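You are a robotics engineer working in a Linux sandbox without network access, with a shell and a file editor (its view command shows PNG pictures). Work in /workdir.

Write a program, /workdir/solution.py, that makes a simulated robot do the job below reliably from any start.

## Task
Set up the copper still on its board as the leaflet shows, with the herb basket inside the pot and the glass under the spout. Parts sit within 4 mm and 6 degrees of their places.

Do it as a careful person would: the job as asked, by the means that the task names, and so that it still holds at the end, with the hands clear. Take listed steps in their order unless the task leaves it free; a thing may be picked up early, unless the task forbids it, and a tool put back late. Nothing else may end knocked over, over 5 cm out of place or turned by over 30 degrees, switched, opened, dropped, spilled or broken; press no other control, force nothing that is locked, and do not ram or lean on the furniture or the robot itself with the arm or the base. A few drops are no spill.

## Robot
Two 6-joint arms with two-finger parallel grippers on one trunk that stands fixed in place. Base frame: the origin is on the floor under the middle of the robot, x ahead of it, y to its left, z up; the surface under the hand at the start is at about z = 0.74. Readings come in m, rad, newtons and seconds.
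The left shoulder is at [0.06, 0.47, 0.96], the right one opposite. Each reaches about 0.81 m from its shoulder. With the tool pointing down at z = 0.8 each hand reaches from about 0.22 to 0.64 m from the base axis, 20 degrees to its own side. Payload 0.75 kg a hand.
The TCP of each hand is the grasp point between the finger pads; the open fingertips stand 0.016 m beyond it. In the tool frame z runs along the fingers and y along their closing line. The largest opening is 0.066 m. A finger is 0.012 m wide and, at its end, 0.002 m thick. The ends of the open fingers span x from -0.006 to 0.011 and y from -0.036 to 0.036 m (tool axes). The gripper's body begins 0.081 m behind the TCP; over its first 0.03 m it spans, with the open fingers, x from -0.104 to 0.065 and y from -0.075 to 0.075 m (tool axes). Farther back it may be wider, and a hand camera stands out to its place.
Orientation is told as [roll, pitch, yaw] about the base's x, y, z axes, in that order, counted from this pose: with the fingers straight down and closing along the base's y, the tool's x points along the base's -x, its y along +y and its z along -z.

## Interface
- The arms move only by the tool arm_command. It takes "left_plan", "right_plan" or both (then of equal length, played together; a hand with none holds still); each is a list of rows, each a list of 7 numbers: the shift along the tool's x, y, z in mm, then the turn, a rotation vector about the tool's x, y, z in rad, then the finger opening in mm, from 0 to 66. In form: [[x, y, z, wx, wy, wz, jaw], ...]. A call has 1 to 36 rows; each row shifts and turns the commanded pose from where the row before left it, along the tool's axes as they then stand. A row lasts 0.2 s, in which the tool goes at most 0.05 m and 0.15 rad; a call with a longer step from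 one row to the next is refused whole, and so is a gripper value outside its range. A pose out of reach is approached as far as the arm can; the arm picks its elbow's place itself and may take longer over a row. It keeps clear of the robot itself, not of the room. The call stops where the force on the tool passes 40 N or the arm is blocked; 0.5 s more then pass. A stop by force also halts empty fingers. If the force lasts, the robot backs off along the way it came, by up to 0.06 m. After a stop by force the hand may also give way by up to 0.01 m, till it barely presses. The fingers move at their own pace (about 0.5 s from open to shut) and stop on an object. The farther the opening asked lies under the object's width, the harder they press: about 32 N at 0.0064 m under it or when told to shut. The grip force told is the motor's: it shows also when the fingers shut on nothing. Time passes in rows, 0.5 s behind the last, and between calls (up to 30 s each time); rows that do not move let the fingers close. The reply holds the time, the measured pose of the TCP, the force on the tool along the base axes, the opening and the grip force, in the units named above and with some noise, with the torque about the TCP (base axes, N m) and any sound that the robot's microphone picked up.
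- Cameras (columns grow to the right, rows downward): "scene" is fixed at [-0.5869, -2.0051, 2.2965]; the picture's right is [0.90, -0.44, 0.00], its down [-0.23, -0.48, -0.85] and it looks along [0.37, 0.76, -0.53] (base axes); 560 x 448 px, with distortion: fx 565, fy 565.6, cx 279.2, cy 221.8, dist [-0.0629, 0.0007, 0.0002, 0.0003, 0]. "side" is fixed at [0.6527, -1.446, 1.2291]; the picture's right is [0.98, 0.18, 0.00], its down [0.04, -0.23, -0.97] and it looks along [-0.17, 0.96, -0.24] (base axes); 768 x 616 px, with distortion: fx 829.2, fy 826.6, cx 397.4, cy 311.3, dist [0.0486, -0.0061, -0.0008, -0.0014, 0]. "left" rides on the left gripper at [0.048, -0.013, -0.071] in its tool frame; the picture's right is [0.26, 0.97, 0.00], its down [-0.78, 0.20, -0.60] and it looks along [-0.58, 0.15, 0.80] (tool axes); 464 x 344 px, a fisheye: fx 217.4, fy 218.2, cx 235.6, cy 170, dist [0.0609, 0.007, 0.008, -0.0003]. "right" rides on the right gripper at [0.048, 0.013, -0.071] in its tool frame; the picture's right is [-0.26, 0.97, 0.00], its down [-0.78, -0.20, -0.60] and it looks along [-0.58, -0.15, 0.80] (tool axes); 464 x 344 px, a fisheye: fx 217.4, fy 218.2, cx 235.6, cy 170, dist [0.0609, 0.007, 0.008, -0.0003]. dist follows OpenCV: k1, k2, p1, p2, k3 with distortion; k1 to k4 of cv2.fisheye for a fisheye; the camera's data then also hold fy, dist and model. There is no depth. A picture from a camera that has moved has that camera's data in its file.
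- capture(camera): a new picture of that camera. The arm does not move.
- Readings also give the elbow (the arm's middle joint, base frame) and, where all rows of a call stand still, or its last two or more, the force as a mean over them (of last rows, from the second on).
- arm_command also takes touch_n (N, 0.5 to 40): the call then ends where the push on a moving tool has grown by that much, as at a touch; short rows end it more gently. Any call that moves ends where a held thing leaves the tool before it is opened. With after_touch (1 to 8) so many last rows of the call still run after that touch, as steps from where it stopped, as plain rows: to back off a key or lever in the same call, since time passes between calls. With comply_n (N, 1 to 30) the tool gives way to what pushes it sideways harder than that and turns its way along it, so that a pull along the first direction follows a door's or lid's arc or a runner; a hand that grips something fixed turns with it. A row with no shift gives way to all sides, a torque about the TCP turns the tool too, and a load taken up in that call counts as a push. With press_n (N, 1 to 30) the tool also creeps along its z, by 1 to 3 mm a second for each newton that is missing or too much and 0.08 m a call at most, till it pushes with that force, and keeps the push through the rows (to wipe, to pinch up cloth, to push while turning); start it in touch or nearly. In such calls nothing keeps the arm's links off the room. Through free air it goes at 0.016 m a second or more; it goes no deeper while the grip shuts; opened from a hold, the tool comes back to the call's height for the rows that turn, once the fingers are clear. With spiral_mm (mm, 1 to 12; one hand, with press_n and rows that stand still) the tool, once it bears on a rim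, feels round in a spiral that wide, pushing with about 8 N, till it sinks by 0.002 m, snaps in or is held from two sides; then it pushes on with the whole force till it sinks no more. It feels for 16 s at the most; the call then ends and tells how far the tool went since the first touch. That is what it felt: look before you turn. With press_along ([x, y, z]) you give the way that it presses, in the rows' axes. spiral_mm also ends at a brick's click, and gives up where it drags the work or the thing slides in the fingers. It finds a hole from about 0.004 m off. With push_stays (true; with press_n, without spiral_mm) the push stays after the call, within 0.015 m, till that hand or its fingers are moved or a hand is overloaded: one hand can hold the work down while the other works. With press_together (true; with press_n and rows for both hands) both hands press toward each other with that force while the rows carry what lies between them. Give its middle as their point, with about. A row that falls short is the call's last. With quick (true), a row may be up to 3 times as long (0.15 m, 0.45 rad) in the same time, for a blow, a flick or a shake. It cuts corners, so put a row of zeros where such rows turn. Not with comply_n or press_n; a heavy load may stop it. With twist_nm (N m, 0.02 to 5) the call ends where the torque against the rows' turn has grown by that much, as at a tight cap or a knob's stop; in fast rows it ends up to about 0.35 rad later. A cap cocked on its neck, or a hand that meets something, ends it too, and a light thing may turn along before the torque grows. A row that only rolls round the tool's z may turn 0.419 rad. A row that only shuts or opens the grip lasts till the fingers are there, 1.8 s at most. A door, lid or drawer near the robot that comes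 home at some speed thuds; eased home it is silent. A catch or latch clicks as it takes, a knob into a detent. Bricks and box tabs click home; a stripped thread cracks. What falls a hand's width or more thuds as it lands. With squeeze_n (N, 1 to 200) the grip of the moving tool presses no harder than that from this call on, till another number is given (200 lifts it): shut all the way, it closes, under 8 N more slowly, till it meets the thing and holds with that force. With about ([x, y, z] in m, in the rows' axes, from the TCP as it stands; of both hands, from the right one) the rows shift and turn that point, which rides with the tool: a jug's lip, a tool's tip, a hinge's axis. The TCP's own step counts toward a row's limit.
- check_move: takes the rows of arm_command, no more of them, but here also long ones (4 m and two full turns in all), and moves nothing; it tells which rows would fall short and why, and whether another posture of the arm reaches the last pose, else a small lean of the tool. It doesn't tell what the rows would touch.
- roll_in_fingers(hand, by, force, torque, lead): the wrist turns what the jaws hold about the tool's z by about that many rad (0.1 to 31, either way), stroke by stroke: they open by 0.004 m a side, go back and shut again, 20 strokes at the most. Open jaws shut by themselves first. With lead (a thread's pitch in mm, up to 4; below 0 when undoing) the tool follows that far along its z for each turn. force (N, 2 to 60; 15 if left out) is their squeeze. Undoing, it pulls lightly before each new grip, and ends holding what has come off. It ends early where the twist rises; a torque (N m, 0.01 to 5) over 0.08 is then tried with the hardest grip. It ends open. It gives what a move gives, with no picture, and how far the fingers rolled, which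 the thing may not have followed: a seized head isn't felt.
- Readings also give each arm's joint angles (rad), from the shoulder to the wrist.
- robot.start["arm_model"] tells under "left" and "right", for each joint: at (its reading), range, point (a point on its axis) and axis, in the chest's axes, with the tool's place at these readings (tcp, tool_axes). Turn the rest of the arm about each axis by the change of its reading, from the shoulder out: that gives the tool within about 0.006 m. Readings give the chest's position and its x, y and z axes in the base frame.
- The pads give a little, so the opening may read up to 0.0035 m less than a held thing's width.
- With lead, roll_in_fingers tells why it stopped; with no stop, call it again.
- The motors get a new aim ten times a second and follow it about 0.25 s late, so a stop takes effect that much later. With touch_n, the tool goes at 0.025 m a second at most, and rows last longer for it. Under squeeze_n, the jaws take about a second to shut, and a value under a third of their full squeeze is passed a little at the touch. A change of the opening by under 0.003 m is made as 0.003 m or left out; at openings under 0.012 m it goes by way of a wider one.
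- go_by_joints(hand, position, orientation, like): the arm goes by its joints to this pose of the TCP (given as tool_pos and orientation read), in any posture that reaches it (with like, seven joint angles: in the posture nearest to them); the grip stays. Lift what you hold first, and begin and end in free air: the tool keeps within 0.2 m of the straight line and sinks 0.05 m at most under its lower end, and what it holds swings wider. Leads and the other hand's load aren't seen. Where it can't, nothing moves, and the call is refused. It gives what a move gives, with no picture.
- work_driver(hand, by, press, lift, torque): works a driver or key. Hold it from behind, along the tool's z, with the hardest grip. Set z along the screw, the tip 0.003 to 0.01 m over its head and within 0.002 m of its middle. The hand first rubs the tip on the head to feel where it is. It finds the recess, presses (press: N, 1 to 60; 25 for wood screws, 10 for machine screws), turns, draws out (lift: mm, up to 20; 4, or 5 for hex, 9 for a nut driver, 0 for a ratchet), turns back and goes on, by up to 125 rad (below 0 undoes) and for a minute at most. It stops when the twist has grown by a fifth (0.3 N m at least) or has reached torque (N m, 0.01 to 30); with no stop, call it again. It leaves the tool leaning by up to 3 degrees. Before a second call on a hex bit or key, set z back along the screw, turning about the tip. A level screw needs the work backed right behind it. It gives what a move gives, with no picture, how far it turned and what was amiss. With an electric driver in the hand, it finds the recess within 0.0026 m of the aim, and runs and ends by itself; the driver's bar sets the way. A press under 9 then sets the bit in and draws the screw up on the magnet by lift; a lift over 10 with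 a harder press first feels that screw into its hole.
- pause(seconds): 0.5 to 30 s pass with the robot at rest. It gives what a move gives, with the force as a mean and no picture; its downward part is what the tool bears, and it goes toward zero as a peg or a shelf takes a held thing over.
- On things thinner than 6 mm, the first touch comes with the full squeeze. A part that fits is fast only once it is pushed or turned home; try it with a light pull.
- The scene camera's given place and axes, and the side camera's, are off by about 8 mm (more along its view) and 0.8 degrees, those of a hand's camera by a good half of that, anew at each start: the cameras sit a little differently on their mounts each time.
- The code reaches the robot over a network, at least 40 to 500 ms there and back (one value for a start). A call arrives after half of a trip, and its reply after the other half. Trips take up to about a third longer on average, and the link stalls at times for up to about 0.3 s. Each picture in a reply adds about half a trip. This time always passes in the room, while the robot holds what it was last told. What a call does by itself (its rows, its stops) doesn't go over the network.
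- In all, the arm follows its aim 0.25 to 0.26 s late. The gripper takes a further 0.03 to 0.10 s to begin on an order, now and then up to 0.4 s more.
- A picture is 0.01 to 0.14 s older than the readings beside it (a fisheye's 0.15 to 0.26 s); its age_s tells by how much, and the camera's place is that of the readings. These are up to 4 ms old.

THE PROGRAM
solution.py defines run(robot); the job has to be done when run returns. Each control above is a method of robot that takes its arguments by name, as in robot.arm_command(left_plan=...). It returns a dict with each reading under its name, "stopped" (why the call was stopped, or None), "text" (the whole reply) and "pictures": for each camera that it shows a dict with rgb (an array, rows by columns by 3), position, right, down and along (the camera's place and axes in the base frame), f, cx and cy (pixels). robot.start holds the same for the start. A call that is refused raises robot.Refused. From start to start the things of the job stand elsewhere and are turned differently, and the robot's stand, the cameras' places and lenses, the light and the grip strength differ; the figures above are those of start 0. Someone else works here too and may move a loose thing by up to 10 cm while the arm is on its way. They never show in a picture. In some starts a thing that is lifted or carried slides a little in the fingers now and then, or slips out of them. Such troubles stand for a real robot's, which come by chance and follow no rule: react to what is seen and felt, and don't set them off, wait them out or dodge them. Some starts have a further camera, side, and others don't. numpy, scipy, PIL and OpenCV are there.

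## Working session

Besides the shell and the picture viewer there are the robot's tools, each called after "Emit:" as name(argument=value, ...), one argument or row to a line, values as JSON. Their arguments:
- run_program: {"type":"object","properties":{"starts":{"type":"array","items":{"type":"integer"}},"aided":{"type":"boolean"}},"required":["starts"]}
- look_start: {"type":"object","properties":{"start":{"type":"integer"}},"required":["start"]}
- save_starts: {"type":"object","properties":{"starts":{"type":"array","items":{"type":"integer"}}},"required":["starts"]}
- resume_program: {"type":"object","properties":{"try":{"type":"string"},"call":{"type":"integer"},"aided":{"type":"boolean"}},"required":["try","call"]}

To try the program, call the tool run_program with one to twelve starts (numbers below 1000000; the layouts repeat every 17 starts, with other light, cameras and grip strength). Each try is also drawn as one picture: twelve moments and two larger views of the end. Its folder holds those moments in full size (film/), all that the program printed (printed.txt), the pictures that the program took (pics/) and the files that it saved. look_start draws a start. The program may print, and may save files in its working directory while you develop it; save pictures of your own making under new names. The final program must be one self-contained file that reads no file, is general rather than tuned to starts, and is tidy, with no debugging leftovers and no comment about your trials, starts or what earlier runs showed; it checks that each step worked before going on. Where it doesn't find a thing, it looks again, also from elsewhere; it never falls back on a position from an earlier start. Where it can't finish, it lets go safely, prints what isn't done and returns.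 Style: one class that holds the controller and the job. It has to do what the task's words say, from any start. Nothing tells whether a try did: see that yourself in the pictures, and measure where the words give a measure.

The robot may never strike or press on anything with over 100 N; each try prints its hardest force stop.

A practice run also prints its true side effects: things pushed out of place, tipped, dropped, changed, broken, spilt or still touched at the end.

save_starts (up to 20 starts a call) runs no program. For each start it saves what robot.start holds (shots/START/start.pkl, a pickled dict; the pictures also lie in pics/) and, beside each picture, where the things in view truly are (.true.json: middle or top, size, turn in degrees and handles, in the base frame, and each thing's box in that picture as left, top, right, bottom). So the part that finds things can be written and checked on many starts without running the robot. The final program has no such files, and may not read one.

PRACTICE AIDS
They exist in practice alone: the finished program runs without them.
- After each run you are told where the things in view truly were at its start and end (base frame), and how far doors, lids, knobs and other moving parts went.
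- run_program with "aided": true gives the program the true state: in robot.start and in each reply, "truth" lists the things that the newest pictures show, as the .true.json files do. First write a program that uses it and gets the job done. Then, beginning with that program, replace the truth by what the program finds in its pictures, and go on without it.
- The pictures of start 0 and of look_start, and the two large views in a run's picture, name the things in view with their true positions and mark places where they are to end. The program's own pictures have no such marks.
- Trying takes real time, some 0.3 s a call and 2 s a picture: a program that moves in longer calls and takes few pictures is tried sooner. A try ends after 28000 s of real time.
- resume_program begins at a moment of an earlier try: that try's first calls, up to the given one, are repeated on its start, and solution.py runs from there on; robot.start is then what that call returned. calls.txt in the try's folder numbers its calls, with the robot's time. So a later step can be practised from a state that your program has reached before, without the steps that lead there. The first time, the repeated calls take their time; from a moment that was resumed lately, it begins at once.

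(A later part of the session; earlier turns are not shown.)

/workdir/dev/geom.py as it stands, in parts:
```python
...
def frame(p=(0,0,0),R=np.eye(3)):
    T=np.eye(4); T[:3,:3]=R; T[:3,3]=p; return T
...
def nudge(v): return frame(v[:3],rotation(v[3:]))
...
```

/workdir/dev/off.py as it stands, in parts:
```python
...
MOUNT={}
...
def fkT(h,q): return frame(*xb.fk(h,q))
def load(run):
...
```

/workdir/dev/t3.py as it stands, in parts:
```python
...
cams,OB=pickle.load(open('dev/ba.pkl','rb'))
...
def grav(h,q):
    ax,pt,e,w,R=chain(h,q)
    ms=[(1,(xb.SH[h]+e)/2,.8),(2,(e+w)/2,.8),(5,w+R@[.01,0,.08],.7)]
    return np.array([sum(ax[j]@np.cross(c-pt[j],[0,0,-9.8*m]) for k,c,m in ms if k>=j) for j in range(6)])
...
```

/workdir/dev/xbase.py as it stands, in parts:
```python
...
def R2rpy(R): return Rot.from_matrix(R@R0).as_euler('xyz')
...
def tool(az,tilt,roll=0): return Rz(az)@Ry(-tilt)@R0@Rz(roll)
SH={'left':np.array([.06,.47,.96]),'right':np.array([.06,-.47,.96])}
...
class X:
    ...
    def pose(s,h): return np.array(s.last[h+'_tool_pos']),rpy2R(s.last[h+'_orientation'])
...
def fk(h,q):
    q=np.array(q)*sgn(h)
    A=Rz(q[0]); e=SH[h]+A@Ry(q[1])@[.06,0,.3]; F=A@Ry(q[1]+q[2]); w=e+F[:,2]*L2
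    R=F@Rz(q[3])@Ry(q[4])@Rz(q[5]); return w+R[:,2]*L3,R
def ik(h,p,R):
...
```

```bash
cd /workdir; cat > dev/t4.py <<'E'
exec(open('dev/t3.py').read().split("for run in")[0])
for run in ['005_start3','005_start12']:
    P,log=load(run)
    for h in MOUNT:
        L=[p for p in P if p.h==h]
        qm=np.mean([p.q for p in L],0)
        for p in L: p.g=grav(h,p.q)
        def res(x,mode):
            out=[]
            for p in L:
                q=p.q+x[:6]
                if 'g' in mode: q=q+x[12:18]*p.g
                if 'k' in mode: q=q+x[18:24]*(p.q-qm)
                if 'q' in mode: q=q+x[30:36]*(p.q-qm)**2
                B=np.eye(4)
                if 'b' in mode: B=frame(xb.SH[h])@nudge(x[24:30])@frame(-xb.SH[h])
                C=B@fkT(h,q)@MOUNT[h]@nudge(x[6:12])
                out.append(gap(C,cams[p.run,p.i])*[1000,1000,1000,200,200,200])
            return np.r_[np.concatenate(out),x*10]
        for mode in ['g','gb','gk','gkq','gkb','gkqb']:
            r=least_squares(res,np.zeros(36),args=(mode,),loss='cauchy')
            e=r.fun[:-36].reshape(-1,6)
            print(run,h,len(L),mode,'med',np.median(np.abs(e),0),'rms',e.std(0))
            if mode in('gkqb',): print(np.degrees(r.x.reshape(6,6)[[0,2,3,5]]), r.x[6:9]*1000,np.degrees(r.x[9:12]),r.x[24:27]*1000,np.degrees(r.x[27:30]))
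        if run=='005_start12' and h=='right' or run=='005_start3' and h=='left':
            for p,v in zip(L,e):
                if np.abs(v).max()>1.5: print(p.i,p.tag[:10],p.q,v)
E
python dev/t4.py; python - <<'E'
import pickle
for s in (0,3,12):
    st=pickle.load(open(f'/workdir/shots/{s}/start.pkl','rb')); print(st['chest position'],st['chest axes'],st['arm_model']['left']['joints'][0] if 'joints' in st['arm_model']['left'] else st['arm_model']['left'])
E
```

```text
005_start3 left 27 g med [1.76 1.57 1.72 0.32 0.35 0.83] rms [4.13 4.01 3.49 2.75 3.62 1.82]
005_start3 left 27 gb med [0.46 0.48 0.28 0.4  0.5  0.18] rms [2.47 2.31 2.47 2.88 3.7  1.79]
005_start3 left 27 gk med [1.73 1.69 1.07 0.32 0.41 0.69] rms [3.49 3.33 3.25 2.83 3.71 1.96]
005_start3 left 27 gkq med [1.93 1.17 0.97 0.32 0.29 0.66] rms [3.55 3.24 3.22 2.84 3.67 1.97]
005_start3 left 27 gkb med [0.59 0.37 0.22 0.4  0.54 0.16] rms [2.48 2.25 2.49 2.85 3.69 1.78]
005_start3 left 27 gkqb med [0.51 0.47 0.23 0.38 0.53 0.16] rms [2.49 2.15 2.46 2.85 3.75 1.8 ]
[[ 0.18  0.96  0.54 -1.2  -6.33 -0.88]
 [-0.   -0.13 -0.15  1.5  -0.32 -0.05]
 [-0.08 -0.3  -0.7   0.86 -0.25  0.1 ]
 [-0.28  0.61 -0.36  0.07  0.4  -0.03]] [ 3.52 -1.44 -4.11] [-0.02 -0.37  0.8 ] [-19.51  -1.06   4.64] [ 0.26  0.35 -0.18]
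4 still boar [ 1.03  0.59  1.32 -0.04  0.68  0.08] [ 0.17 -1.83 -0.11  0.37 -0.9   0.2 ]
8 spirit bur [ 0.3   0.46  1.66  0.02  1.   -0.04] [  3.01  -3.24  10.67 -10.83 -16.12   6.9 ]
12 spirit bur [0.34 0.29 1.97 0.02 0.87 0.  ] [ 2.37  1.88 -0.04  0.47 -2.39 -0.74]
16 spirit bur [ 0.47  0.28  1.98 -0.23  0.78  1.2 ] [-8.34  8.82  1.64  9.93  8.61  5.69]
24 spirit bur [ 0.36  0.11  2.57  0.05 -0.11 -0.01] [-2.23 -0.63 -0.29  0.3  -4.51 -2.21]
44 still triv [ 0.64  0.01  2.48 -0.33  0.09  0.39] [ 0.51  2.92  6.81  0.2  -3.49 -0.09]
60 herb baske [ 0.98  0.07  2.21 -0.26  0.76  1.26] [ 0.75 -0.47 -0.19  0.13  1.67  0.07]
68 herb baske [ 0.82 -0.17  2.73 -0.28  0.02  0.3 ] [ 8.05  4.74  0.37  0.49 -0.97 -1.72]
76 onion shap [ 1.    0.59  1.17 -0.18  1.27  1.08] [ 1.63  0.12 -0.19  0.08  0.07  0.24]
84 onion shap [ 0.9   0.19  2.06 -0.05  0.32  0.07] [-0.79  0.26  0.23 -0.64 -1.6  -0.6 ]
104 little gre [ 1.13  0.18  2.25 -0.12  0.15  0.14] [ 2.16  0.2   3.6   0.39 -3.6  -0.1 ]
005_start3 right 41 g med [0.87 0.94 1.03 0.41 0.41 0.4 ] rms [2.05 1.74 2.21 0.97 0.76 0.78]
005_start3 right 41 gb med [0.53 0.92 0.59 0.71 0.3  0.36] rms [1.03 1.48 1.26 1.09 0.76 0.63]
005_start3 right 41 gk med [0.8  0.86 1.03 0.48 0.38 0.43] rms [2.03 1.55 2.05 0.98 0.84 0.72]
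005_start3 right 41 gkq med [0.76 0.77 1.18 0.44 0.39 0.47] rms [2.01 1.55 2.03 0.98 0.85 0.74]
005_start3 right 41 gkb med [0.63 0.66 0.45 0.59 0.46 0.41] rms [0.93 1.3  1.09 1.02 0.75 0.61]
005_start3 right 41 gkqb med [0.56 0.7  0.39 0.58 0.42 0.35] rms [0.98 1.36 1.02 0.97 0.71 0.54]
[[-0.49  2.23  1.21  2.86  1.44  2.55]
 [-0.   -0.49 -0.16 -0.11 -1.23  0.04]
 [ 0.08  1.48 -0.78 -0.23 -0.83  0.03]
 [-0.18  0.52 -0.17 -0.1  -0.67 -0.04]] [ 1.57  5.32 -1.06] [-0.59 -1.63  1.64] [ 7.53 -2.85 -3.28] [ 0.44  0.28 -0.49]
005_start12 left 25 g med [0.33 0.37 0.39 0.32 0.24 0.25] rms [0.82 0.74 0.54 0.84 0.49 0.36]
005_start12 left 25 gb med [0.47 0.23 0.35 0.3  0.22 0.17] rms [0.58 0.58 0.39 0.64 0.44 0.27]
005_start12 left 25 gk med [0.41 0.29 0.3  0.26 0.28 0.26] rms [0.57 0.64 0.6  0.57 0.44 0.38]
005_start12 left 25 gkq med [0.17 0.23 0.24 0.23 0.42 0.2 ] rms [0.41 0.63 0.49 0.51 0.54 0.37]
005_start12 left 25 gkb med [0.45 0.2  0.25 0.28 0.28 0.13] rms [0.55 0.56 0.44 0.55 0.42 0.23]
005_start12 left 25 gkqb med [0.31 0.26 0.28 0.25 0.33 0.09] rms [0.42 0.55 0.38 0.49 0.48 0.24]
[[-0.26  2.48 -1.97  1.7  -0.62 -1.06]
 [ 0.   -0.43  0.72  0.66 -1.69  0.01]
 [ 0.04  1.74  0.06  0.09 -0.34  0.12]
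 [ 0.55 -0.27  0.01  0.9   0.45 -0.05]] [ 4.74 -3.37 -1.86] [-0.03 -0.76  0.71] [-1.56  1.65  4.47] [0.14 0.33 0.26]
005_start12 right 34 g med [2.04 1.49 1.48 0.71 0.72 0.45] rms [2.51 2.48 2.65 1.04 0.92 1.04]
005_start12 right 34 gb med [0.74 0.97 0.38 0.73 0.73 0.55] rms [1.19 1.69 0.88 1.14 1.03 0.8 ]
005_start12 right 34 gk med [1.14 0.91 1.03 0.8  0.65 0.52] rms [2.18 2.16 2.12 1.06 1.21 0.92]
005_start12 right 34 gkq med [1.09 1.16 0.95 0.78 0.67 0.49] rms [2.16 2.2  2.12 1.05 1.22 0.9 ]
005_start12 right 34 gkb med [0.69 0.64 0.37 0.68 0.62 0.44] rms [1.24 1.43 0.96 1.13 0.95 0.64]
005_start12 right 34 gkqb med [0.67 0.63 0.42 0.68 0.68 0.31] rms [1.23 1.51 0.89 1.16 0.98 0.63]
[[-0.29  2.72  0.11  1.24  2.11  1.05]
 [ 0.   -0.57  0.22 -2.17 -2.07  0.04]
 [ 0.03  2.53 -0.23 -1.65 -0.37 -0.17]
 [-0.14  0.02 -0.17 -0.58  0.5  -0.05]] [-0.5   3.5  -1.14] [ 0.12 -0.12  1.24] [ 8.21 -0.92 -2.38] [ 0.49  0.53 -0.29]
106 still boar [ 0.62  0.55  1.16  0.15  1.35 -1.09] [ 1.53  0.04 -0.02  0.78 -1.25 -0.04]
127 little gre [ 1.12  0.52  1.59 -0.23  0.95  1.15] [ 1.13 -0.39  1.78 -0.77 -1.76 -0.53]
131 little gre [ 1.04  0.17  2.36 -0.5   0.08  0.53] [ 1.16 -0.16 -2.82  0.53  0.19  0.2 ]
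139 worm coole [ 0.59 -0.18  2.38 -0.02  0.93  0.07] [-1.79  0.8  -0.65 -0.11  0.62 -0.23]
147 worm coole [ 0.81 -0.14  2.34 -0.26  0.89  1.34] [ 0.05  3.74  0.98  1.5  -0.94 -0.29]
151 worm coole [ 0.73 -0.72  2.94 -0.33  0.38  0.47] [-2.75  0.12  0.21  0.62  0.18  1.21]
154 swan neck  [ 0.11  0.65  0.92 -0.01  1.58 -0.02] [-1.1  -3.   -0.76 -3.07  0.99 -0.26]
157 swan neck  [ 0.15  0.37  1.5  -0.01  1.3   0.03] [ 0.31 -0.65 -0.22 -1.8   0.25  0.25]
190 cap [ 0.28  0.46  1.29 -0.01  1.4   0.03] [ 0.57 -0.75 -0.2  -1.6  -0.21 -0.09]
192 cap [ 0.14  0.46  1.32  0.16  1.29 -1.05] [ 0.05 -1.87  0.02 -1.88 -0.4  -0.68]
200 end [-0.07  0.55  1.1  -0.    1.49 -0.01] [-3.13 -3.29  1.05 -3.01  2.26  1.16]
203 end [-0.02  0.29  1.66 -0.    1.19  0.04] [-2.35  1.21  1.99  0.03  1.55  0.76]
207 end [-0.21  0.28  1.66  0.18  1.11 -1.13] [ 3.    4.66 -0.66  1.08 -2.85 -1.59]
213 end [-0.01  0.11  2.29 -0.2   0.19  0.23] [-0.86 -2.1   1.58 -2.32  0.67 -0.04]
[-0.0001, 0.0, 0.9598] [[1.0, 0.0004, 0.0], [-0.0004, 1.0, 0.0], [0.0, 0.0, 1.0]] {'at': [0.71908, 0.17925, 0.0, 1.50186, 0.00052, 1.47236, 0.7189], 'range': [[-3.05433, 3.05433], [-1.81514, 1.22173], [0.0, 0.0], [0.03491, 3.10669], [-3.05433, 3.05433], [-1.8326, 2.19911], [-3.05433, 3.05433]], 'point': [[0.06, 0.47, -0.048], [0.06, 0.47, 0.0], [0.06, 0.47, 0.0], [0.1443, 0.3962, 0.2846], [0.2939, 0.2652, 0.2626], [0.3687, 0.1998, 0.2516], [0.3677, 0.2005, 0.1468]], 'axis': [[0.0, 0.0, -1.0], [0.6587, 0.7524, 0.0], [0.0, 0.0, 0.0], [0.6587, 0.7524, 0.0], [-0.7478, 0.6547, 0.1101], [0.6586, 0.7525, -0.0006], [0.0093, -0.0073, 0.9999]], 'slides': [False, False, False, False, False, False, False], 'tcp': [0.3669, 0.2012, 0.0518], 'tool_axes': [[-1.0, -0.0006, 0.0085], [-0.0006, 1.0, 0.0073], [-0.0085, 0.0073, -0.9999]]}
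[-0.0, 0.0, 0.96] [[1.0, 0.0, 0.0], [0.0, 1.0, 0.0], [0.0, 0.0, 1.0]] {'at': [0.94719, 0.49079, 0.0, 1.05208, -0.00017, 1.61286, 0.94544], 'range': [[-3.05433, 3.05433], [-1.81514, 1.22173], [0.0, 0.0], [0.03491, 3.10669], [-3.05433, 3.05433], [-1.8326, 2.19911], [-3.05433, 3.05433]], 'point': [[0.06, 0.47, -0.0481], [0.06, 0.47, 0.0], [0.06, 0.47, 0.0], [0.1732, 0.3126, 0.2365], [0.29, 0.1503, 0.2421], [0.3484, 0.0692, 0.2449], [0.3475, 0.0704, 0.1402]], 'axis': [[0.0, 0.0, -1.0], [0.8118, 0.584, 0.0], [0.0, 0.0, 0.0], [0.8118, 0.584, 0.0], [-0.5838, 0.8114, -0.028], [0.8118, 0.584, 0.0002], [0.0081, -0.0116, 0.9999]], 'slides': [False, False, False, False, False, False, False], 'tcp': [0.3468, 0.0715, 0.0452], 'tool_axes': [[-1.0, 0.0008, 0.0073], [0.0009, 0.9999, 0.0116], [-0.0073, 0.0116, -0.9999]]}
[-0.0001, 0.0002, 0.9599] [[1.0, 0.0004, 0.0], [-0.0004, 1.0, 0.0], [0.0, 0.0, 1.0]] {'at': [0.87336, 0.10594, 0.0, 1.45962, -0.00105, 1.58912, 0.87179], 'range': [[-3.05433, 3.05433], [-1.81514, 1.22173], [0.0, 0.0], [0.03491, 3.10669], [-3.05433, 3.05433], [-1.8326, 2.19911], [-3.05433, 3.05433]], 'point': [[0.06, 0.47, -0.048], [0.06, 0.47, 0.0], [0.06, 0.47, 0.0], [0.1184, 0.4003, 0.292], [0.2469, 0.247, 0.2931], [0.3111, 0.1703, 0.2936], [0.3103, 0.1715, 0.1888]], 'axis': [[0.0, 0.0, -1.0], [0.7665, 0.6423, 0.0], [0.0, 0.0, 0.0], [0.7665, 0.6423, 0.0], [-0.6423, 0.7665, -0.0052], [0.7665, 0.6423, 0.001], [0.0076, -0.0107, 0.9999]], 'slides': [False, False, False, False, False, False, False], 'tcp': [0.3097, 0.1725, 0.0939], 'tool_axes': [[-1.0, 0.0008, 0.0069], [0.0008, 0.9999, 0.0107], [-0.0068, 0.0107, -0.9999]]}
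```

```bash
cd /workdir; cat > dev/x2.py <<'E'
def run(robot):
    x=X(robot); out=[]
    aim={}
    def Q(h): return np.delete(x.last[h+'_joint angles'],2)
    def rowsto(h,us,jaw=66):
        rows=[]
        for u in us:
            p,R=fk(h,u); rows+=x.rows(h,p,R,jaw,.049,.149); aim[h]=np.array(u)
        return rows
    def go(h,us,tag,jaw=66,both=False):
        rows=rowsto(h,us,jaw)
        for i in range(0,len(rows),36):
            k={h+'_plan':rows[i:i+36]}
            o='left' if h=='right' else 'right'
            if both: k[o+'_plan']=[[0,0,0,0,0,0,66]]*len(rows[i:i+36])
            r=robot.arm_command(**k); x.last=r
            out.append((tag,h,aim[h].copy(),{k:v for k,v in r.items() if k!='truth'}))
            if r['stopped']:
                x.cmd[h]=x.pose(h); aim[h]=Q(h); print('stop',tag,r['text'][:300]); return False
        return True
    def line(h,u,tag,step=.06,**k):
        n=int(np.abs(u-aim[h]).max()/step)+1
        return go(h,[aim[h]+(u-aim[h])*(i+1)/n for i in range(n)],tag,**k)
    def byj(h,p,R,tag):
        try: r=robot.go_by_joints(hand=h,position=list(map(float,p)),orientation=list(map(float,R2rpy(R))))
        except robot.Refused as e: print('refused',tag,e); return
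        x.last=r; x.cmd[h]=(np.array(p),R); aim[h]=ik(h,np.array(p),R); print(tag,r['text'][:160].replace('\n',' '))
        out.append((tag,h,aim[h],{k:v for k,v in r.items() if k!='truth'}))
    try:
        byj('left',[.35,.45,1.05],tool(0,.3),'parkl'); byj('right',[.35,-.45,1.05],tool(0,.3),'parkr')
        for h in ('right','left'):
            s=1 if h=='right' else -1
            for name,p,R in [('near',[.35,-.4*s,1.0],tool(0,.2)),('far',[.6,-.15*s,1.03],tool(.3*s,.9))]:
                u0=ik(h,np.array(p),R); line(h,u0,name+'0'); d=np.array([1,-1,1,1,1,1.])
                for k in [.02,.04,.06]+list(np.arange(.052,-.031,-.008))+list(np.arange(-.02,.061,.008)):
                    go(h,[u0+k*d],name+'stair',both=(h=='left'))
                for i in range(3):
                    r=robot.pause(seconds=2.); x.last=r; out.append((name+'pause',h,aim[h].copy(),r))
            line(h,ik(h,np.array([.35,-.45*s,1.05]),tool(0,.3)),'back')
        h='right'
        for step in (.015,.04,.08):
          for b in (.95,.75,.6,.45):
            u=np.array([-.1,1.3-b/2-A1,b+A1,0,.7,0]); v=u+[0,-.12,.24,0,0,0]
            line(h,u,f'out {step} {b}',step); line(h,v,f'in {step} {b}',step)
        line(h,ik(h,np.array([.35,-.45,1.05]),tool(0,.3)),'back')
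        for h in SH:
            s=1 if h=='right' else -1
            line(h,ik(h,np.array([.45,-.55*s,1.1]),tool(-.3*s,1.0,0)),'fing')
            for jaw in (66,50,35,20,8,0,66):
                go(h,[aim[h]]*4,'jaw',jaw); r=robot.capture(camera=h); out.append(('pic',h,x.last,r))
    finally: pickle.dump(out,open('out.pkl','wb'))
E
cat dev/xbase.py dev/x2.py > solution.py
```

```text
(no output)
```

Emit:
run_program(
  starts=[3,12],
  aided=true,
)

```text
start 3: the program ran to its end; ended at 256 s after 176 calls; force stops 0; side effects: none; picture: runs/006_start3/film.png
truly, at the start (base frame, m): still board middle [0.494, -0.178, 0.798], turned 177.0 degrees; spirit burner middle [0.447, 0.342, 0.761], turned 155.0 degrees; still trivet middle [0.461, 0.215, 0.773], turned -98.0 degrees; copper still pot middle [0.565, 0.023, 0.792], turned -19.0 degrees; herb basket middle [0.305, 0.223, 0.772], turned -101.0 degrees; onion shaped still head middle [0.42, 0.045, 0.791], turned 69.0 degrees; little green glass middle [0.288, 0.03, 0.767], turned 141.0 degrees; worm cooler middle [0.335, -0.469, 0.788], turned -127.0 degrees; swan neck pipe middle [0.539, -0.409, 0.82], turned -93.0 degrees; dial thermometer middle [0.466, -0.448, 0.761], turned -77.0 degrees; thermometer holder middle [0.415, -0.335, 0.753], turned -90.0 degrees; pipe rest middle [0.539, -0.413, 0.791], turned -93.0 degrees
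truly, at the end (base frame, m): still board middle [0.494, -0.178, 0.798], turned 177.0 degrees; spirit burner middle [0.447, 0.342, 0.761], turned 155.0 degrees; still trivet middle [0.461, 0.215, 0.773], turned -98.0 degrees; copper still pot middle [0.565, 0.023, 0.792], turned -19.0 degrees; herb basket middle [0.305, 0.223, 0.772], turned -101.0 degrees; onion shaped still head middle [0.42, 0.045, 0.791], turned 69.0 degrees; little green glass middle [0.288, 0.03, 0.767], turned 141.0 degrees; worm cooler middle [0.335, -0.469, 0.788], turned -127.0 degrees; swan neck pipe middle [0.539, -0.409, 0.82], turned -93.0 degrees; dial thermometer middle [0.466, -0.448, 0.761], turned -77.0 degrees; pipe rest middle [0.539, -0.413, 0.791], turned -93.0 degrees; thermometer holder middle [0.415, -0.335, 0.753], turned -90.0 degrees; mould peg middle [0.495, 0.823, 0.782], turned -90.0 degrees; short divider middle [0.35, 0.823, 0.771], turned -90.0 degrees
parkl t: 1.9 left_tool_pos: [0.351, 0.4485, 1.0441] left_orientation: [0.002, -0.269, -0.002] left_force: [11.1, -2.6, 6.0] left_moment: [-0.07, 0.4, 0.01] left_grip_
parkr t: 3.5 left_tool_pos: [0.3506, 0.449, 1.0436] left_orientation: [0.002, -0.267, 0.0] left_force: [10.7, -2.2, 4.7] left_moment: [0.01, 0.43, 0.05] left_grip_wid

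start 12: the program ran to its end; ended at 241 s after 176 calls; force stops 0; side effects: none; picture: runs/006_start12/film.png
truly, at the start (base frame, m): still board middle [0.472, -0.06, 0.798], turned -90.0 degrees; spirit burner middle [0.372, 0.265, 0.761], turned 126.0 degrees; still trivet middle [0.609, 0.335, 0.773], turned -169.0 degrees; copper still pot middle [0.489, 0.183, 0.792], turned -81.0 degrees; herb basket middle [0.451, 0.345, 0.772], turned -101.0 degrees; onion shaped still head middle [0.65, 0.129, 0.791], turned -51.0 degrees; little green glass middle [0.329, -0.056, 0.767], turned -9.0 degrees; worm cooler middle [0.317, -0.319, 0.788], turned 157.0 degrees; swan neck pipe middle [0.556, -0.41, 0.82], turned -100.0 degrees; dial thermometer middle [0.613, -0.115, 0.761], turned 2.0 degrees; pipe rest middle [0.555, -0.414, 0.791], turned -100.0 degrees
truly, at the end (base frame, m): still board middle [0.472, -0.06, 0.798], turned -90.0 degrees; spirit burner middle [0.372, 0.265, 0.761], turned 126.0 degrees; still trivet middle [0.609, 0.335, 0.773], turned -169.0 degrees; copper still pot middle [0.489, 0.183, 0.792], turned -81.0 degrees; herb basket middle [0.451, 0.345, 0.772], turned -101.0 degrees; onion shaped still head middle [0.65, 0.129, 0.791], turned -51.0 degrees; little green glass middle [0.329, -0.056, 0.767], turned -9.0 degrees; worm cooler middle [0.317, -0.319, 0.788], turned 157.0 degrees; swan neck pipe middle [0.556, -0.41, 0.82], turned -100.0 degrees; dial thermometer middle [0.613, -0.115, 0.761], turned 2.0 degrees; pipe rest middle [0.555, -0.414, 0.791], turned -100.0 degrees; thermometer holder middle [0.465, -0.285, 0.753], turned -90.0 degrees
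parkl t: 1.6 left_tool_pos: [0.3517, 0.4487, 1.0441] left_orientation: [0.002, -0.272, 0.002] left_force: [12.0, -2.0, 6.8] left_moment: [-0.04, 0.34, 0.05] left_grip
parkr t: 3.3 left_tool_pos: [0.3511, 0.4493, 1.0438] left_orientation: [0.002, -0.272, 0.002] left_force: [11.5, -2.2, 5.5] left_moment: [0.0, 0.36, 0.07] left_grip_w
```

```bash
cd /workdir; cat > dev/t5.py <<'E'
import pickle,numpy as np,sys
np.set_printoptions(precision=1,suppress=True,linewidth=190)
out=pickle.load(open('runs/006_start3/out.pkl','rb'))
for k,(tag,h,u,r) in enumerate(out):
    if tag in('pic','jaw'): continue
    o='left' if h=='right' else 'right'
    q=np.delete(r[h+'_joint angles'],2)
    if h=='left' and 'stair' in tag and k%4: continue
    if 'far' in tag and 'stair' in tag and k%2: continue
    print(k,tag[:14],h[0],'t%.1f'%r['t'],'q',(q*1000).round().astype(int),'u-q',(u-q)*1000,'F',np.array(r[h+'_force']).round().astype(int),'oz',r[o+'_tool_pos'][2],'short' if 'reach' in r['text'] else '')
E
python dev/t5.py
```

```text
0 parkl l t1.9 q [  93 -393 2040  -28 1227   96] u-q [ -6.6 -27.7   9.1   0.8 -12.7  -3.9] F [11 -3  6] oz 1.0535 
1 parkr r t3.5 q [  91 -393 2042  -26 1223   98] u-q [ -4.6 -27.7   7.1  -1.2  -8.7  -5.9] F [10  3  6] oz 1.0436 
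2 near0 r t4.9 q [ 267 -300 2101  -52 1150  281] u-q [ 5.7 -3.1  2.3 -6.7 -0.8 10.6] F [ 0 -1  6] oz 1.0435 
3 nearstair r t5.7 q [ 293 -300 2122  -42 1159  311] u-q [ -0.3 -23.1   1.3   3.3  10.2   0.6] F [10  2  1] oz 1.0434 
4 nearstair r t6.6 q [ 312 -314 2138  -23 1189  333] u-q [  0.7 -29.1   5.3   4.3   0.2  -1.4] F [12  2  2] oz 1.0434 
5 nearstair r t7.4 q [ 330 -339 2162    2 1204  344] u-q [  2.7 -24.1   1.3  -0.7   5.2   7.6] F [12  2  0] oz 1.0433 
6 nearstair r t8.3 q [ 328 -340 2164   -2 1203  344] u-q [ -3.3 -15.1  -8.7  -4.7  -1.8  -0.4] F [6 3 0] oz 1.0433 
7 nearstair r t9.1 q [ 319 -340 2162   -9 1194  337] u-q [ -2.3  -7.1 -14.7  -5.7  -0.8  -1.4] F [-5  0 -4] oz 1.0432 
8 nearstair r t10.0 q [ 312 -335 2147  -23 1194  333] u-q [-3.3 -4.1 -7.7  0.3 -8.8 -5.4] F [-8 -2 -3] oz 1.0432 
9 nearstair r t10.8 q [ 300 -330 2140  -26 1183  323] u-q [ 0.7 -1.1 -8.7 -4.7 -5.8 -3.4] F [-10  -2  -3] oz 1.0432 
10 nearstair r t11.7 q [ 295 -323 2135  -35 1175  311] u-q [ -2.3  -0.1 -11.7  -3.7  -5.8   0.6] F [-10  -2  -3] oz 1.0432 
11 nearstair r t12.5 q [ 288 -318 2129  -44 1169  307] u-q [ -3.3   2.9 -13.7  -2.7  -7.8  -3.4] F [-9 -2 -3] oz 1.0432 
12 nearstair r t13.4 q [ 283 -309 2119  -54 1164  305] u-q [ -6.3   1.9 -11.7  -0.7 -10.8  -9.4] F [-10  -1  -3] oz 1.0432 
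13 nearstair r t14.2 q [ 267 -304 2115  -58 1150  283] u-q [  1.7   4.9 -15.7  -4.7  -4.8   4.6] F [-9 -1 -4] oz 1.0432 
14 nearstair r t15.1 q [ 265 -295 2108  -72 1145  283] u-q [ -4.3   3.9 -16.7   1.3  -7.8  -3.4] F [-11  -2  -2] oz 1.0432 
15 nearstair r t15.9 q [ 251 -283 2096  -77 1136  265] u-q [  1.7  -0.1 -12.7  -1.7  -6.8   6.6] F [-10  -1  -3] oz 1.0432 
16 nearstair r t16.8 q [ 246 -276 2089  -87 1126  262] u-q [ -1.3   0.9 -13.7   0.3  -4.8   1.6] F [-11  -2  -3] oz 1.0432 
17 nearstair r t17.6 q [ 251 -274 2089  -86 1127  265] u-q [ 1.7 -9.1 -5.7  7.3  2.2  6.6] F [ 1 -1 -1] oz 1.0433 
18 nearstair r t18.5 q [ 258 -274 2094  -75 1129  278] u-q [  2.7 -17.1  -2.7   4.3   8.2   1.6] F [10  1  2] oz 1.0433 
19 nearstair r t19.3 q [ 267 -274 2100  -68 1140  283] u-q [  1.7 -25.1  -0.7   5.3   5.2   4.6] F [12  1  1] oz 1.0433 
20 nearstair r t20.2 q [ 274 -281 2110  -61 1145  297] u-q [  2.7 -26.1  -2.7   6.3   8.2  -1.4] F [12  2  1] oz 1.0433 
21 nearstair r t21.0 q [ 281 -291 2115  -52 1155  300] u-q [  3.7 -24.1   0.3   5.3   6.2   3.6] F [13  2  0] oz 1.0434 
22 nearstair r t21.9 q [ 284 -297 2122  -38 1164  300] u-q [  8.7 -26.1   1.3  -0.7   5.2  11.6] F [12  2  0] oz 1.0434 
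23 nearstair r t22.7 q [ 293 -307 2135  -30 1169  305] u-q [  7.7 -24.1  -3.7  -0.7   8.2  14.6] F [13  2  2] oz 1.0434 
24 nearstair r t23.6 q [ 305 -316 2142  -24 1178  325] u-q [  3.7 -23.1  -2.7   1.3   7.2   2.6] F [10  4  1] oz 1.0435 
25 nearstair r t24.4 q [ 312 -319 2145  -21 1189  330] u-q [  4.7 -28.1   2.3   6.3   4.2   5.6] F [11  2  0] oz 1.0435 
26 nearstair r t25.3 q [ 319 -333 2159  -10 1192  335] u-q [  5.7 -22.1  -3.7   3.3   9.2   8.6] F [11  3  0] oz 1.0436 
27 nearstair r t26.1 q [ 333 -337 2164   -5 1201  358] u-q [ -0.3 -26.1  -0.7   6.3   8.2  -6.4] F [12  3  1] oz 1.0436 
28 nearpause r t28.7 q [ 333 -340 2166    2 1203  354] u-q [ -0.3 -23.1  -2.7  -0.7   6.2  -2.4] F [9 4 0] oz 1.0437 
29 nearpause r t31.4 q [ 333 -340 2168    2 1204  354] u-q [ -0.3 -23.1  -4.7  -0.7   5.2  -2.4] F [8 4 0] oz 1.0438 
30 nearpause r t34.0 q [ 333 -342 2168    2 1204  354] u-q [ -0.3 -21.1  -4.7  -0.7   5.2  -2.4] F [8 3 0] oz 1.0439 
31 far0 r t37.7 q [ 609  456 1300 -450  592  585] u-q [  2.5 -19.1   8.6 -11.6 -22.7   9.4] F [-13 -10  -1] oz 1.0441 
32 farstair r t38.5 q [ 628  459 1311 -442  592  611] u-q [  3.5 -42.1  17.6   0.4  -2.7   3.4] F [11  7  2] oz 1.0441 
34 farstair r t40.2 q [ 670  429 1358 -410  630  658] u-q [  1.5 -52.1  10.6   8.4  -0.7  -3.6] F [16 11 -1] oz 1.0442 
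36 farstair r t41.9 q [ 660  426 1356 -412  623  641] u-q [ -4.5 -33.1  -3.4  -5.6  -9.7  -2.6] F [-6 -4 -4] oz 1.0443 
38 farstair r t43.7 q [ 641  426 1342 -428  602  620] u-q [ -1.5 -17.1  -5.4  -5.6  -4.7   2.4] F [-10  -7  -1] oz 1.0443 
40 farstair r t45.4 q [ 628  431 1332 -447  588  607] u-q [ -4.5  -6.1 -11.4  -2.6  -6.7  -0.6] F [-11  -8   1] oz 1.0446 
42 farstair r t47.1 q [ 611  447 1318 -459  576  588] u-q [ -3.5  -6.1 -13.4  -6.6 -10.7   2.4] F [-14 -10  -1] oz 1.0447 
44 farstair r t48.8 q [ 597  466 1297 -480  559  579] u-q [-5.5 -9.1 -8.4 -1.6 -9.7 -4.6] F [-16 -10  -2] oz 1.0447 
46 farstair r t50.8 q [ 592  478 1283 -485  548  571] u-q [ -0.5 -21.1   5.6   3.4   1.3   3.4] F [5 3 3] oz 1.0448 
48 farstair r t52.5 q [ 606  478 1307 -464  559  588] u-q [  1.5 -37.1  -2.4  -1.6   6.3   2.4] F [13  9  0] oz 1.0449 
50 farstair r t54.2 q [ 621  475 1319 -454  578  602] u-q [  2.5 -50.1   1.6   4.4   3.3   4.4] F [16 11 -1] oz 1.0449 
52 farstair r t55.8 q [ 642  457 1335 -449  599  632] u-q [ -2.5 -48.1   1.6  15.4  -1.7  -9.6] F [17 12 -1] oz 1.045 
54 farstair r t57.6 q [ 654  440 1353 -422  609  641] u-q [  1.5 -47.1  -0.4   4.4   4.3  -2.6] F [18 12 -2] oz 1.045 
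56 farstair r t59.3 q [ 670  426 1367 -403  625  651] u-q [  1.5 -49.1   1.6   1.4   4.3   3.4] F [12  9 -4] oz 1.0451 
57 farpause r t62.0 q [ 670  424 1367 -396  635  649] u-q [  1.5 -47.1   1.6  -5.6  -5.7   5.4] F [ 5  4 -6] oz 1.0451 
58 farpause r t64.6 q [ 670  424 1367 -396  635  649] u-q [  1.5 -47.1   1.6  -5.6  -5.7   5.4] F [ 4  4 -4] oz 1.0451 
59 farpause r t67.2 q [ 670  422 1365 -396  635  649] u-q [  1.5 -45.1   3.6  -5.6  -5.7   5.4] F [ 6  4 -4] oz 1.0452 
60 back r t70.7 q [  86 -389 2040  -31 1211   91] u-q [  0.4 -31.7   9.1   3.8   3.3   1.1] F [12  2  3] oz 1.0451 
61 near0 l t72.1 q [ 274 -302 2100  -58 1157  297] u-q [-1.3 -1.1  3.3 -0.7 -7.8 -5.4] F [1 1 7] oz 1.0437 
64 nearstair l t74.8 q [ 339 -337 2166   -7 1201  354] u-q [ -6.3 -26.1  -2.7   8.3   8.2  -2.4] F [13 -3  0] oz 1.0435 
68 nearstair l t78.2 q [ 304 -330 2145  -28 1180  319] u-q [ -3.3  -1.1 -13.7  -2.7  -2.8   0.6] F [-10   1  -3] oz 1.0432 
72 nearstair l t81.6 q [ 271 -297 2112  -56 1150  286] u-q [ -2.3  -2.1 -12.7  -6.7  -4.8   1.6] F [-12   2  -4] oz 1.0433 
76 nearstair l t85.1 q [ 248 -265 2082  -77 1126  262] u-q [  4.7 -18.1   1.3  -1.7   3.2   9.6] F [ 2 -1 -1] oz 1.0434 
80 nearstair l t88.5 q [ 286 -290 2117  -51 1152  300] u-q [ -1.3 -25.1  -1.7   4.3   9.2   3.6] F [12 -2  1] oz 1.0436 
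84 nearstair l t91.9 q [ 312 -319 2138  -17 1194  330] u-q [  4.7 -28.1   9.3   2.3  -0.8   5.6] F [13 -2  1] oz 1.0437 
87 nearpause l t96.4 q [ 326 -340 2162    0 1206  342] u-q [  6.7 -23.1   1.3   1.3   3.2   9.6] F [10 -4  0] oz 1.0438 
88 nearpause l t99.1 q [ 325 -340 2162    0 1208  342] u-q [  7.7 -23.1   1.3   1.3   1.2   9.6] F [ 9 -4  0] oz 1.0439 
89 nearpause l t101.7 q [ 325 -342 2164    0 1208  342] u-q [  7.7 -21.1  -0.7   1.3   1.2   9.6] F [ 8 -3 -1] oz 1.044 
90 far0 l t105.4 q [ 613  445 1323 -468  578  606] u-q [ -1.5  -8.1 -14.4   6.4  -8.7 -11.6] F [-14  11  -2] oz 1.0442 
92 farstair l t107.1 q [ 648  445 1346 -424  606  632] u-q [  3.5 -48.1   2.6   2.4   3.3   2.4] F [ 18 -12  -1] oz 1.0442 
96 farstair l t110.5 q [ 651  429 1356 -419  609  630] u-q [ -3.5 -28.1 -11.4  -6.6  -3.7   0.4] F [-7  4 -4] oz 1.0445 
100 farstair l t113.9 q [ 621  438 1326 -457  579  604] u-q [ -5.5  -5.1 -13.4  -0.6  -5.7  -5.6] F [-14  10  -2] oz 1.0446 
104 farstair l t117.2 q [ 588  475 1286 -489  553  564] u-q [ -4.5 -10.1  -5.4  -0.6 -11.7   2.4] F [-14   9  -2] oz 1.0447 
108 farstair l t120.7 q [ 614  473 1309 -456  571  592] u-q [  1.5 -40.1   3.6  -1.6   2.3   6.4] F [14 -8  0] oz 1.0448 
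112 farstair l t124.2 q [ 648  454 1339 -429  602  627] u-q [ -0.5 -53.1   5.6   3.4   3.3   3.4] F [ 18 -13  -1] oz 1.0449 
116 farpause l t129.5 q [ 670  426 1361 -396  634  642] u-q [  1.5 -49.1   7.6  -5.6  -4.7  12.4] F [ 14 -11  -2] oz 1.0451 
117 farpause l t132.2 q [ 670  424 1363 -396  634  642] u-q [  1.5 -47.1   5.6  -5.6  -4.7  12.4] F [13 -9 -3] oz 1.0451 
118 farpause l t134.8 q [ 670  422 1363 -396  635  642] u-q [  1.5 -45.1   5.6  -5.6  -5.7  12.4] F [10 -9 -2] oz 1.0452 
119 back l t138.2 q [  98 -393 2044  -31 1213   99] u-q [-11.6 -27.7   5.1   3.8   1.3  -6.9] F [12 -2  3] oz 1.0453 
120 out 0.015 0.95 r t146.1 q [  -7  124 1597  -14  956   42] u-q [ -93.   503.6 -449.6   14.  -256.   -42. ] F [-11   1  -2] oz 1.0433 
121 out 0.015 0.95 r t153.5 q [ -98  637 1155    2  712   -2] u-q [ -2.   -9.4  -7.6  -2.  -12.    2. ] F [-19   3   0] oz 1.0432 
122 in 0.015 0.95 r t157.6 q [ -99  557 1388    7  696   -9] u-q [ -1.  -49.4  -0.6  -7.    4.    9. ] F [21 -2 -3] oz 1.0433 
123 out 0.015 0.75 r t164.2 q [-99 737 960  -3 703   0] u-q [ -1.   -9.4 -12.6   3.   -3.    0. ] F [-24   1  -3] oz 1.0436 
124 in 0.015 0.75 r t168.1 q [ -99  661 1180   -5  703    3] u-q [ -1.  -53.4   7.4   5.   -3.   -3. ] F [22 -2 -3] oz 1.0439 
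125 out 0.015 0.6 r t173.9 q [-99 813 805  -2 703   2] u-q [ -1.  -10.4  -7.6   2.   -3.   -2. ] F [-28   3  -4] oz 1.0441 
126 in 0.015 0.6 r t178.0 q [ -99  724 1058    2  691    2] u-q [ -1.  -41.4 -20.6  -2.    9.   -2. ] F [27 -1 -1] oz 1.0443 
127 out 0.015 0.45 r t184.0 q [-99 887 661   0 703   2] u-q [ -1.   -9.4 -13.6   0.   -3.   -2. ] F [-12   1   2] oz 1.0444 
128 in 0.015 0.45 r t188.1 q [-99 812 887   0 700   2] u-q [ -1.  -54.4   0.4   0.    0.   -2. ] F [29 -2 -2] oz 1.0445 
129 out 0.04 0.95 r t190.3 q [ -98  675 1154   -2  695    5] u-q [ -2.  -47.4  -6.6   2.    5.   -5. ] F [24 -3 -1] oz 1.0446 
130 in 0.04 0.95 r t192.5 q [ -98  550 1398   -5  693    3] u-q [ -2.  -42.4 -10.6   5.    7.   -3. ] F [16 -2 -5] oz 1.0447 
131 out 0.04 0.75 r t195.4 q [-99 723 990  -2 689   0] u-q [ -1.    4.6 -42.6   2.   11.    0. ] F [-21   2   0] oz 1.0448 
132 in 0.04 0.75 r t197.3 q [ -99  656 1194    3  693   -2] u-q [ -1.  -48.4  -6.6  -3.    7.    2. ] F [22 -2 -3] oz 1.0448 
133 out 0.04 0.6 r t200.0 q [-99 808 819   2 698  -2] u-q [ -1.   -5.4 -21.6  -2.    2.    2. ] F [-25   3  -3] oz 1.0449 
134 in 0.04 0.6 r t202.1 q [ -99  737 1030    3  702    0] u-q [ -1.  -54.4   7.4  -3.   -2.    0. ] F [25 -2 -3] oz 1.0452 
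135 out 0.04 0.45 r t204.9 q [-99 897 641   0 712  -2] u-q [ -1.  -19.4   6.4   0.  -12.    2. ] F [ 4 -1  5] oz 1.0452 
136 in 0.04 0.45 r t206.9 q [-99 805 899   2 691  -2] u-q [ -1.  -47.4 -11.6  -2.    9.    2. ] F [29 -3 -2] oz 1.0453 
137 out 0.08 0.95 r t208.4 q [ -99  672 1161   -2  689   -2] u-q [ -1.  -44.4 -13.6   2.   11.    2. ] F [25 -3 -1] oz 1.0453 
138 in 0.08 0.95 r t209.8 q [ -99  557 1388    0  695    0] u-q [ -1.  -49.4  -0.6   0.    5.    0. ] F [21 -2 -2] oz 1.0453 
139 out 0.08 0.75 r t211.7 q [-101  728  974    5  693   -7] u-q [  1.   -0.4 -26.6  -5.    7.    7. ] F [-24   4  -3] oz 1.0454 
140 in 0.08 0.75 r t212.9 q [-101  653 1194    2  696   -7] u-q [  1.  -45.4  -6.6  -2.    4.    7. ] F [24 -2 -2] oz 1.0454 
141 out 0.08 0.6 r t214.6 q [-101  805  822    2  698   -7] u-q [  1.   -2.4 -24.6  -2.    2.    7. ] F [-26   3  -3] oz 1.0454 
142 in 0.08 0.6 r t216.0 q [ -99  726 1052    3  691   -3] u-q [ -1.  -43.4 -14.6  -3.    9.    3. ] F [26 -3 -2] oz 1.0455 
143 out 0.08 0.45 r t217.7 q [-99 874 689  -2 688  -2] u-q [ -1.    3.6 -41.6   2.   12.    2. ] F [-27   2  -2] oz 1.0455 
144 in 0.08 0.45 r t219.1 q [-99 813 885  -2 700   0] u-q [ -1.  -55.4   2.4   2.    0.    0. ] F [29 -3 -2] oz 1.0455 
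145 back r t223.8 q [  77 -400 2044  -24 1215   80] u-q [  9.4 -20.7   5.1  -3.2  -0.7  12.1] F [12  0  2] oz 1.0456 
146 fing l t227.2 q [-122 -407 2152 -344  443  408] u-q [ -9.3  -2.5  -0.8  -2.5 -13.9   1. ] F [3 0 7] oz 1.0446 
161 fing r t243.2 q [-129 -408 2152 -344  436  403] u-q [-2.3 -1.5 -0.8 -2.5 -6.9  6. ] F [0 0 6] oz 1.0938 
```

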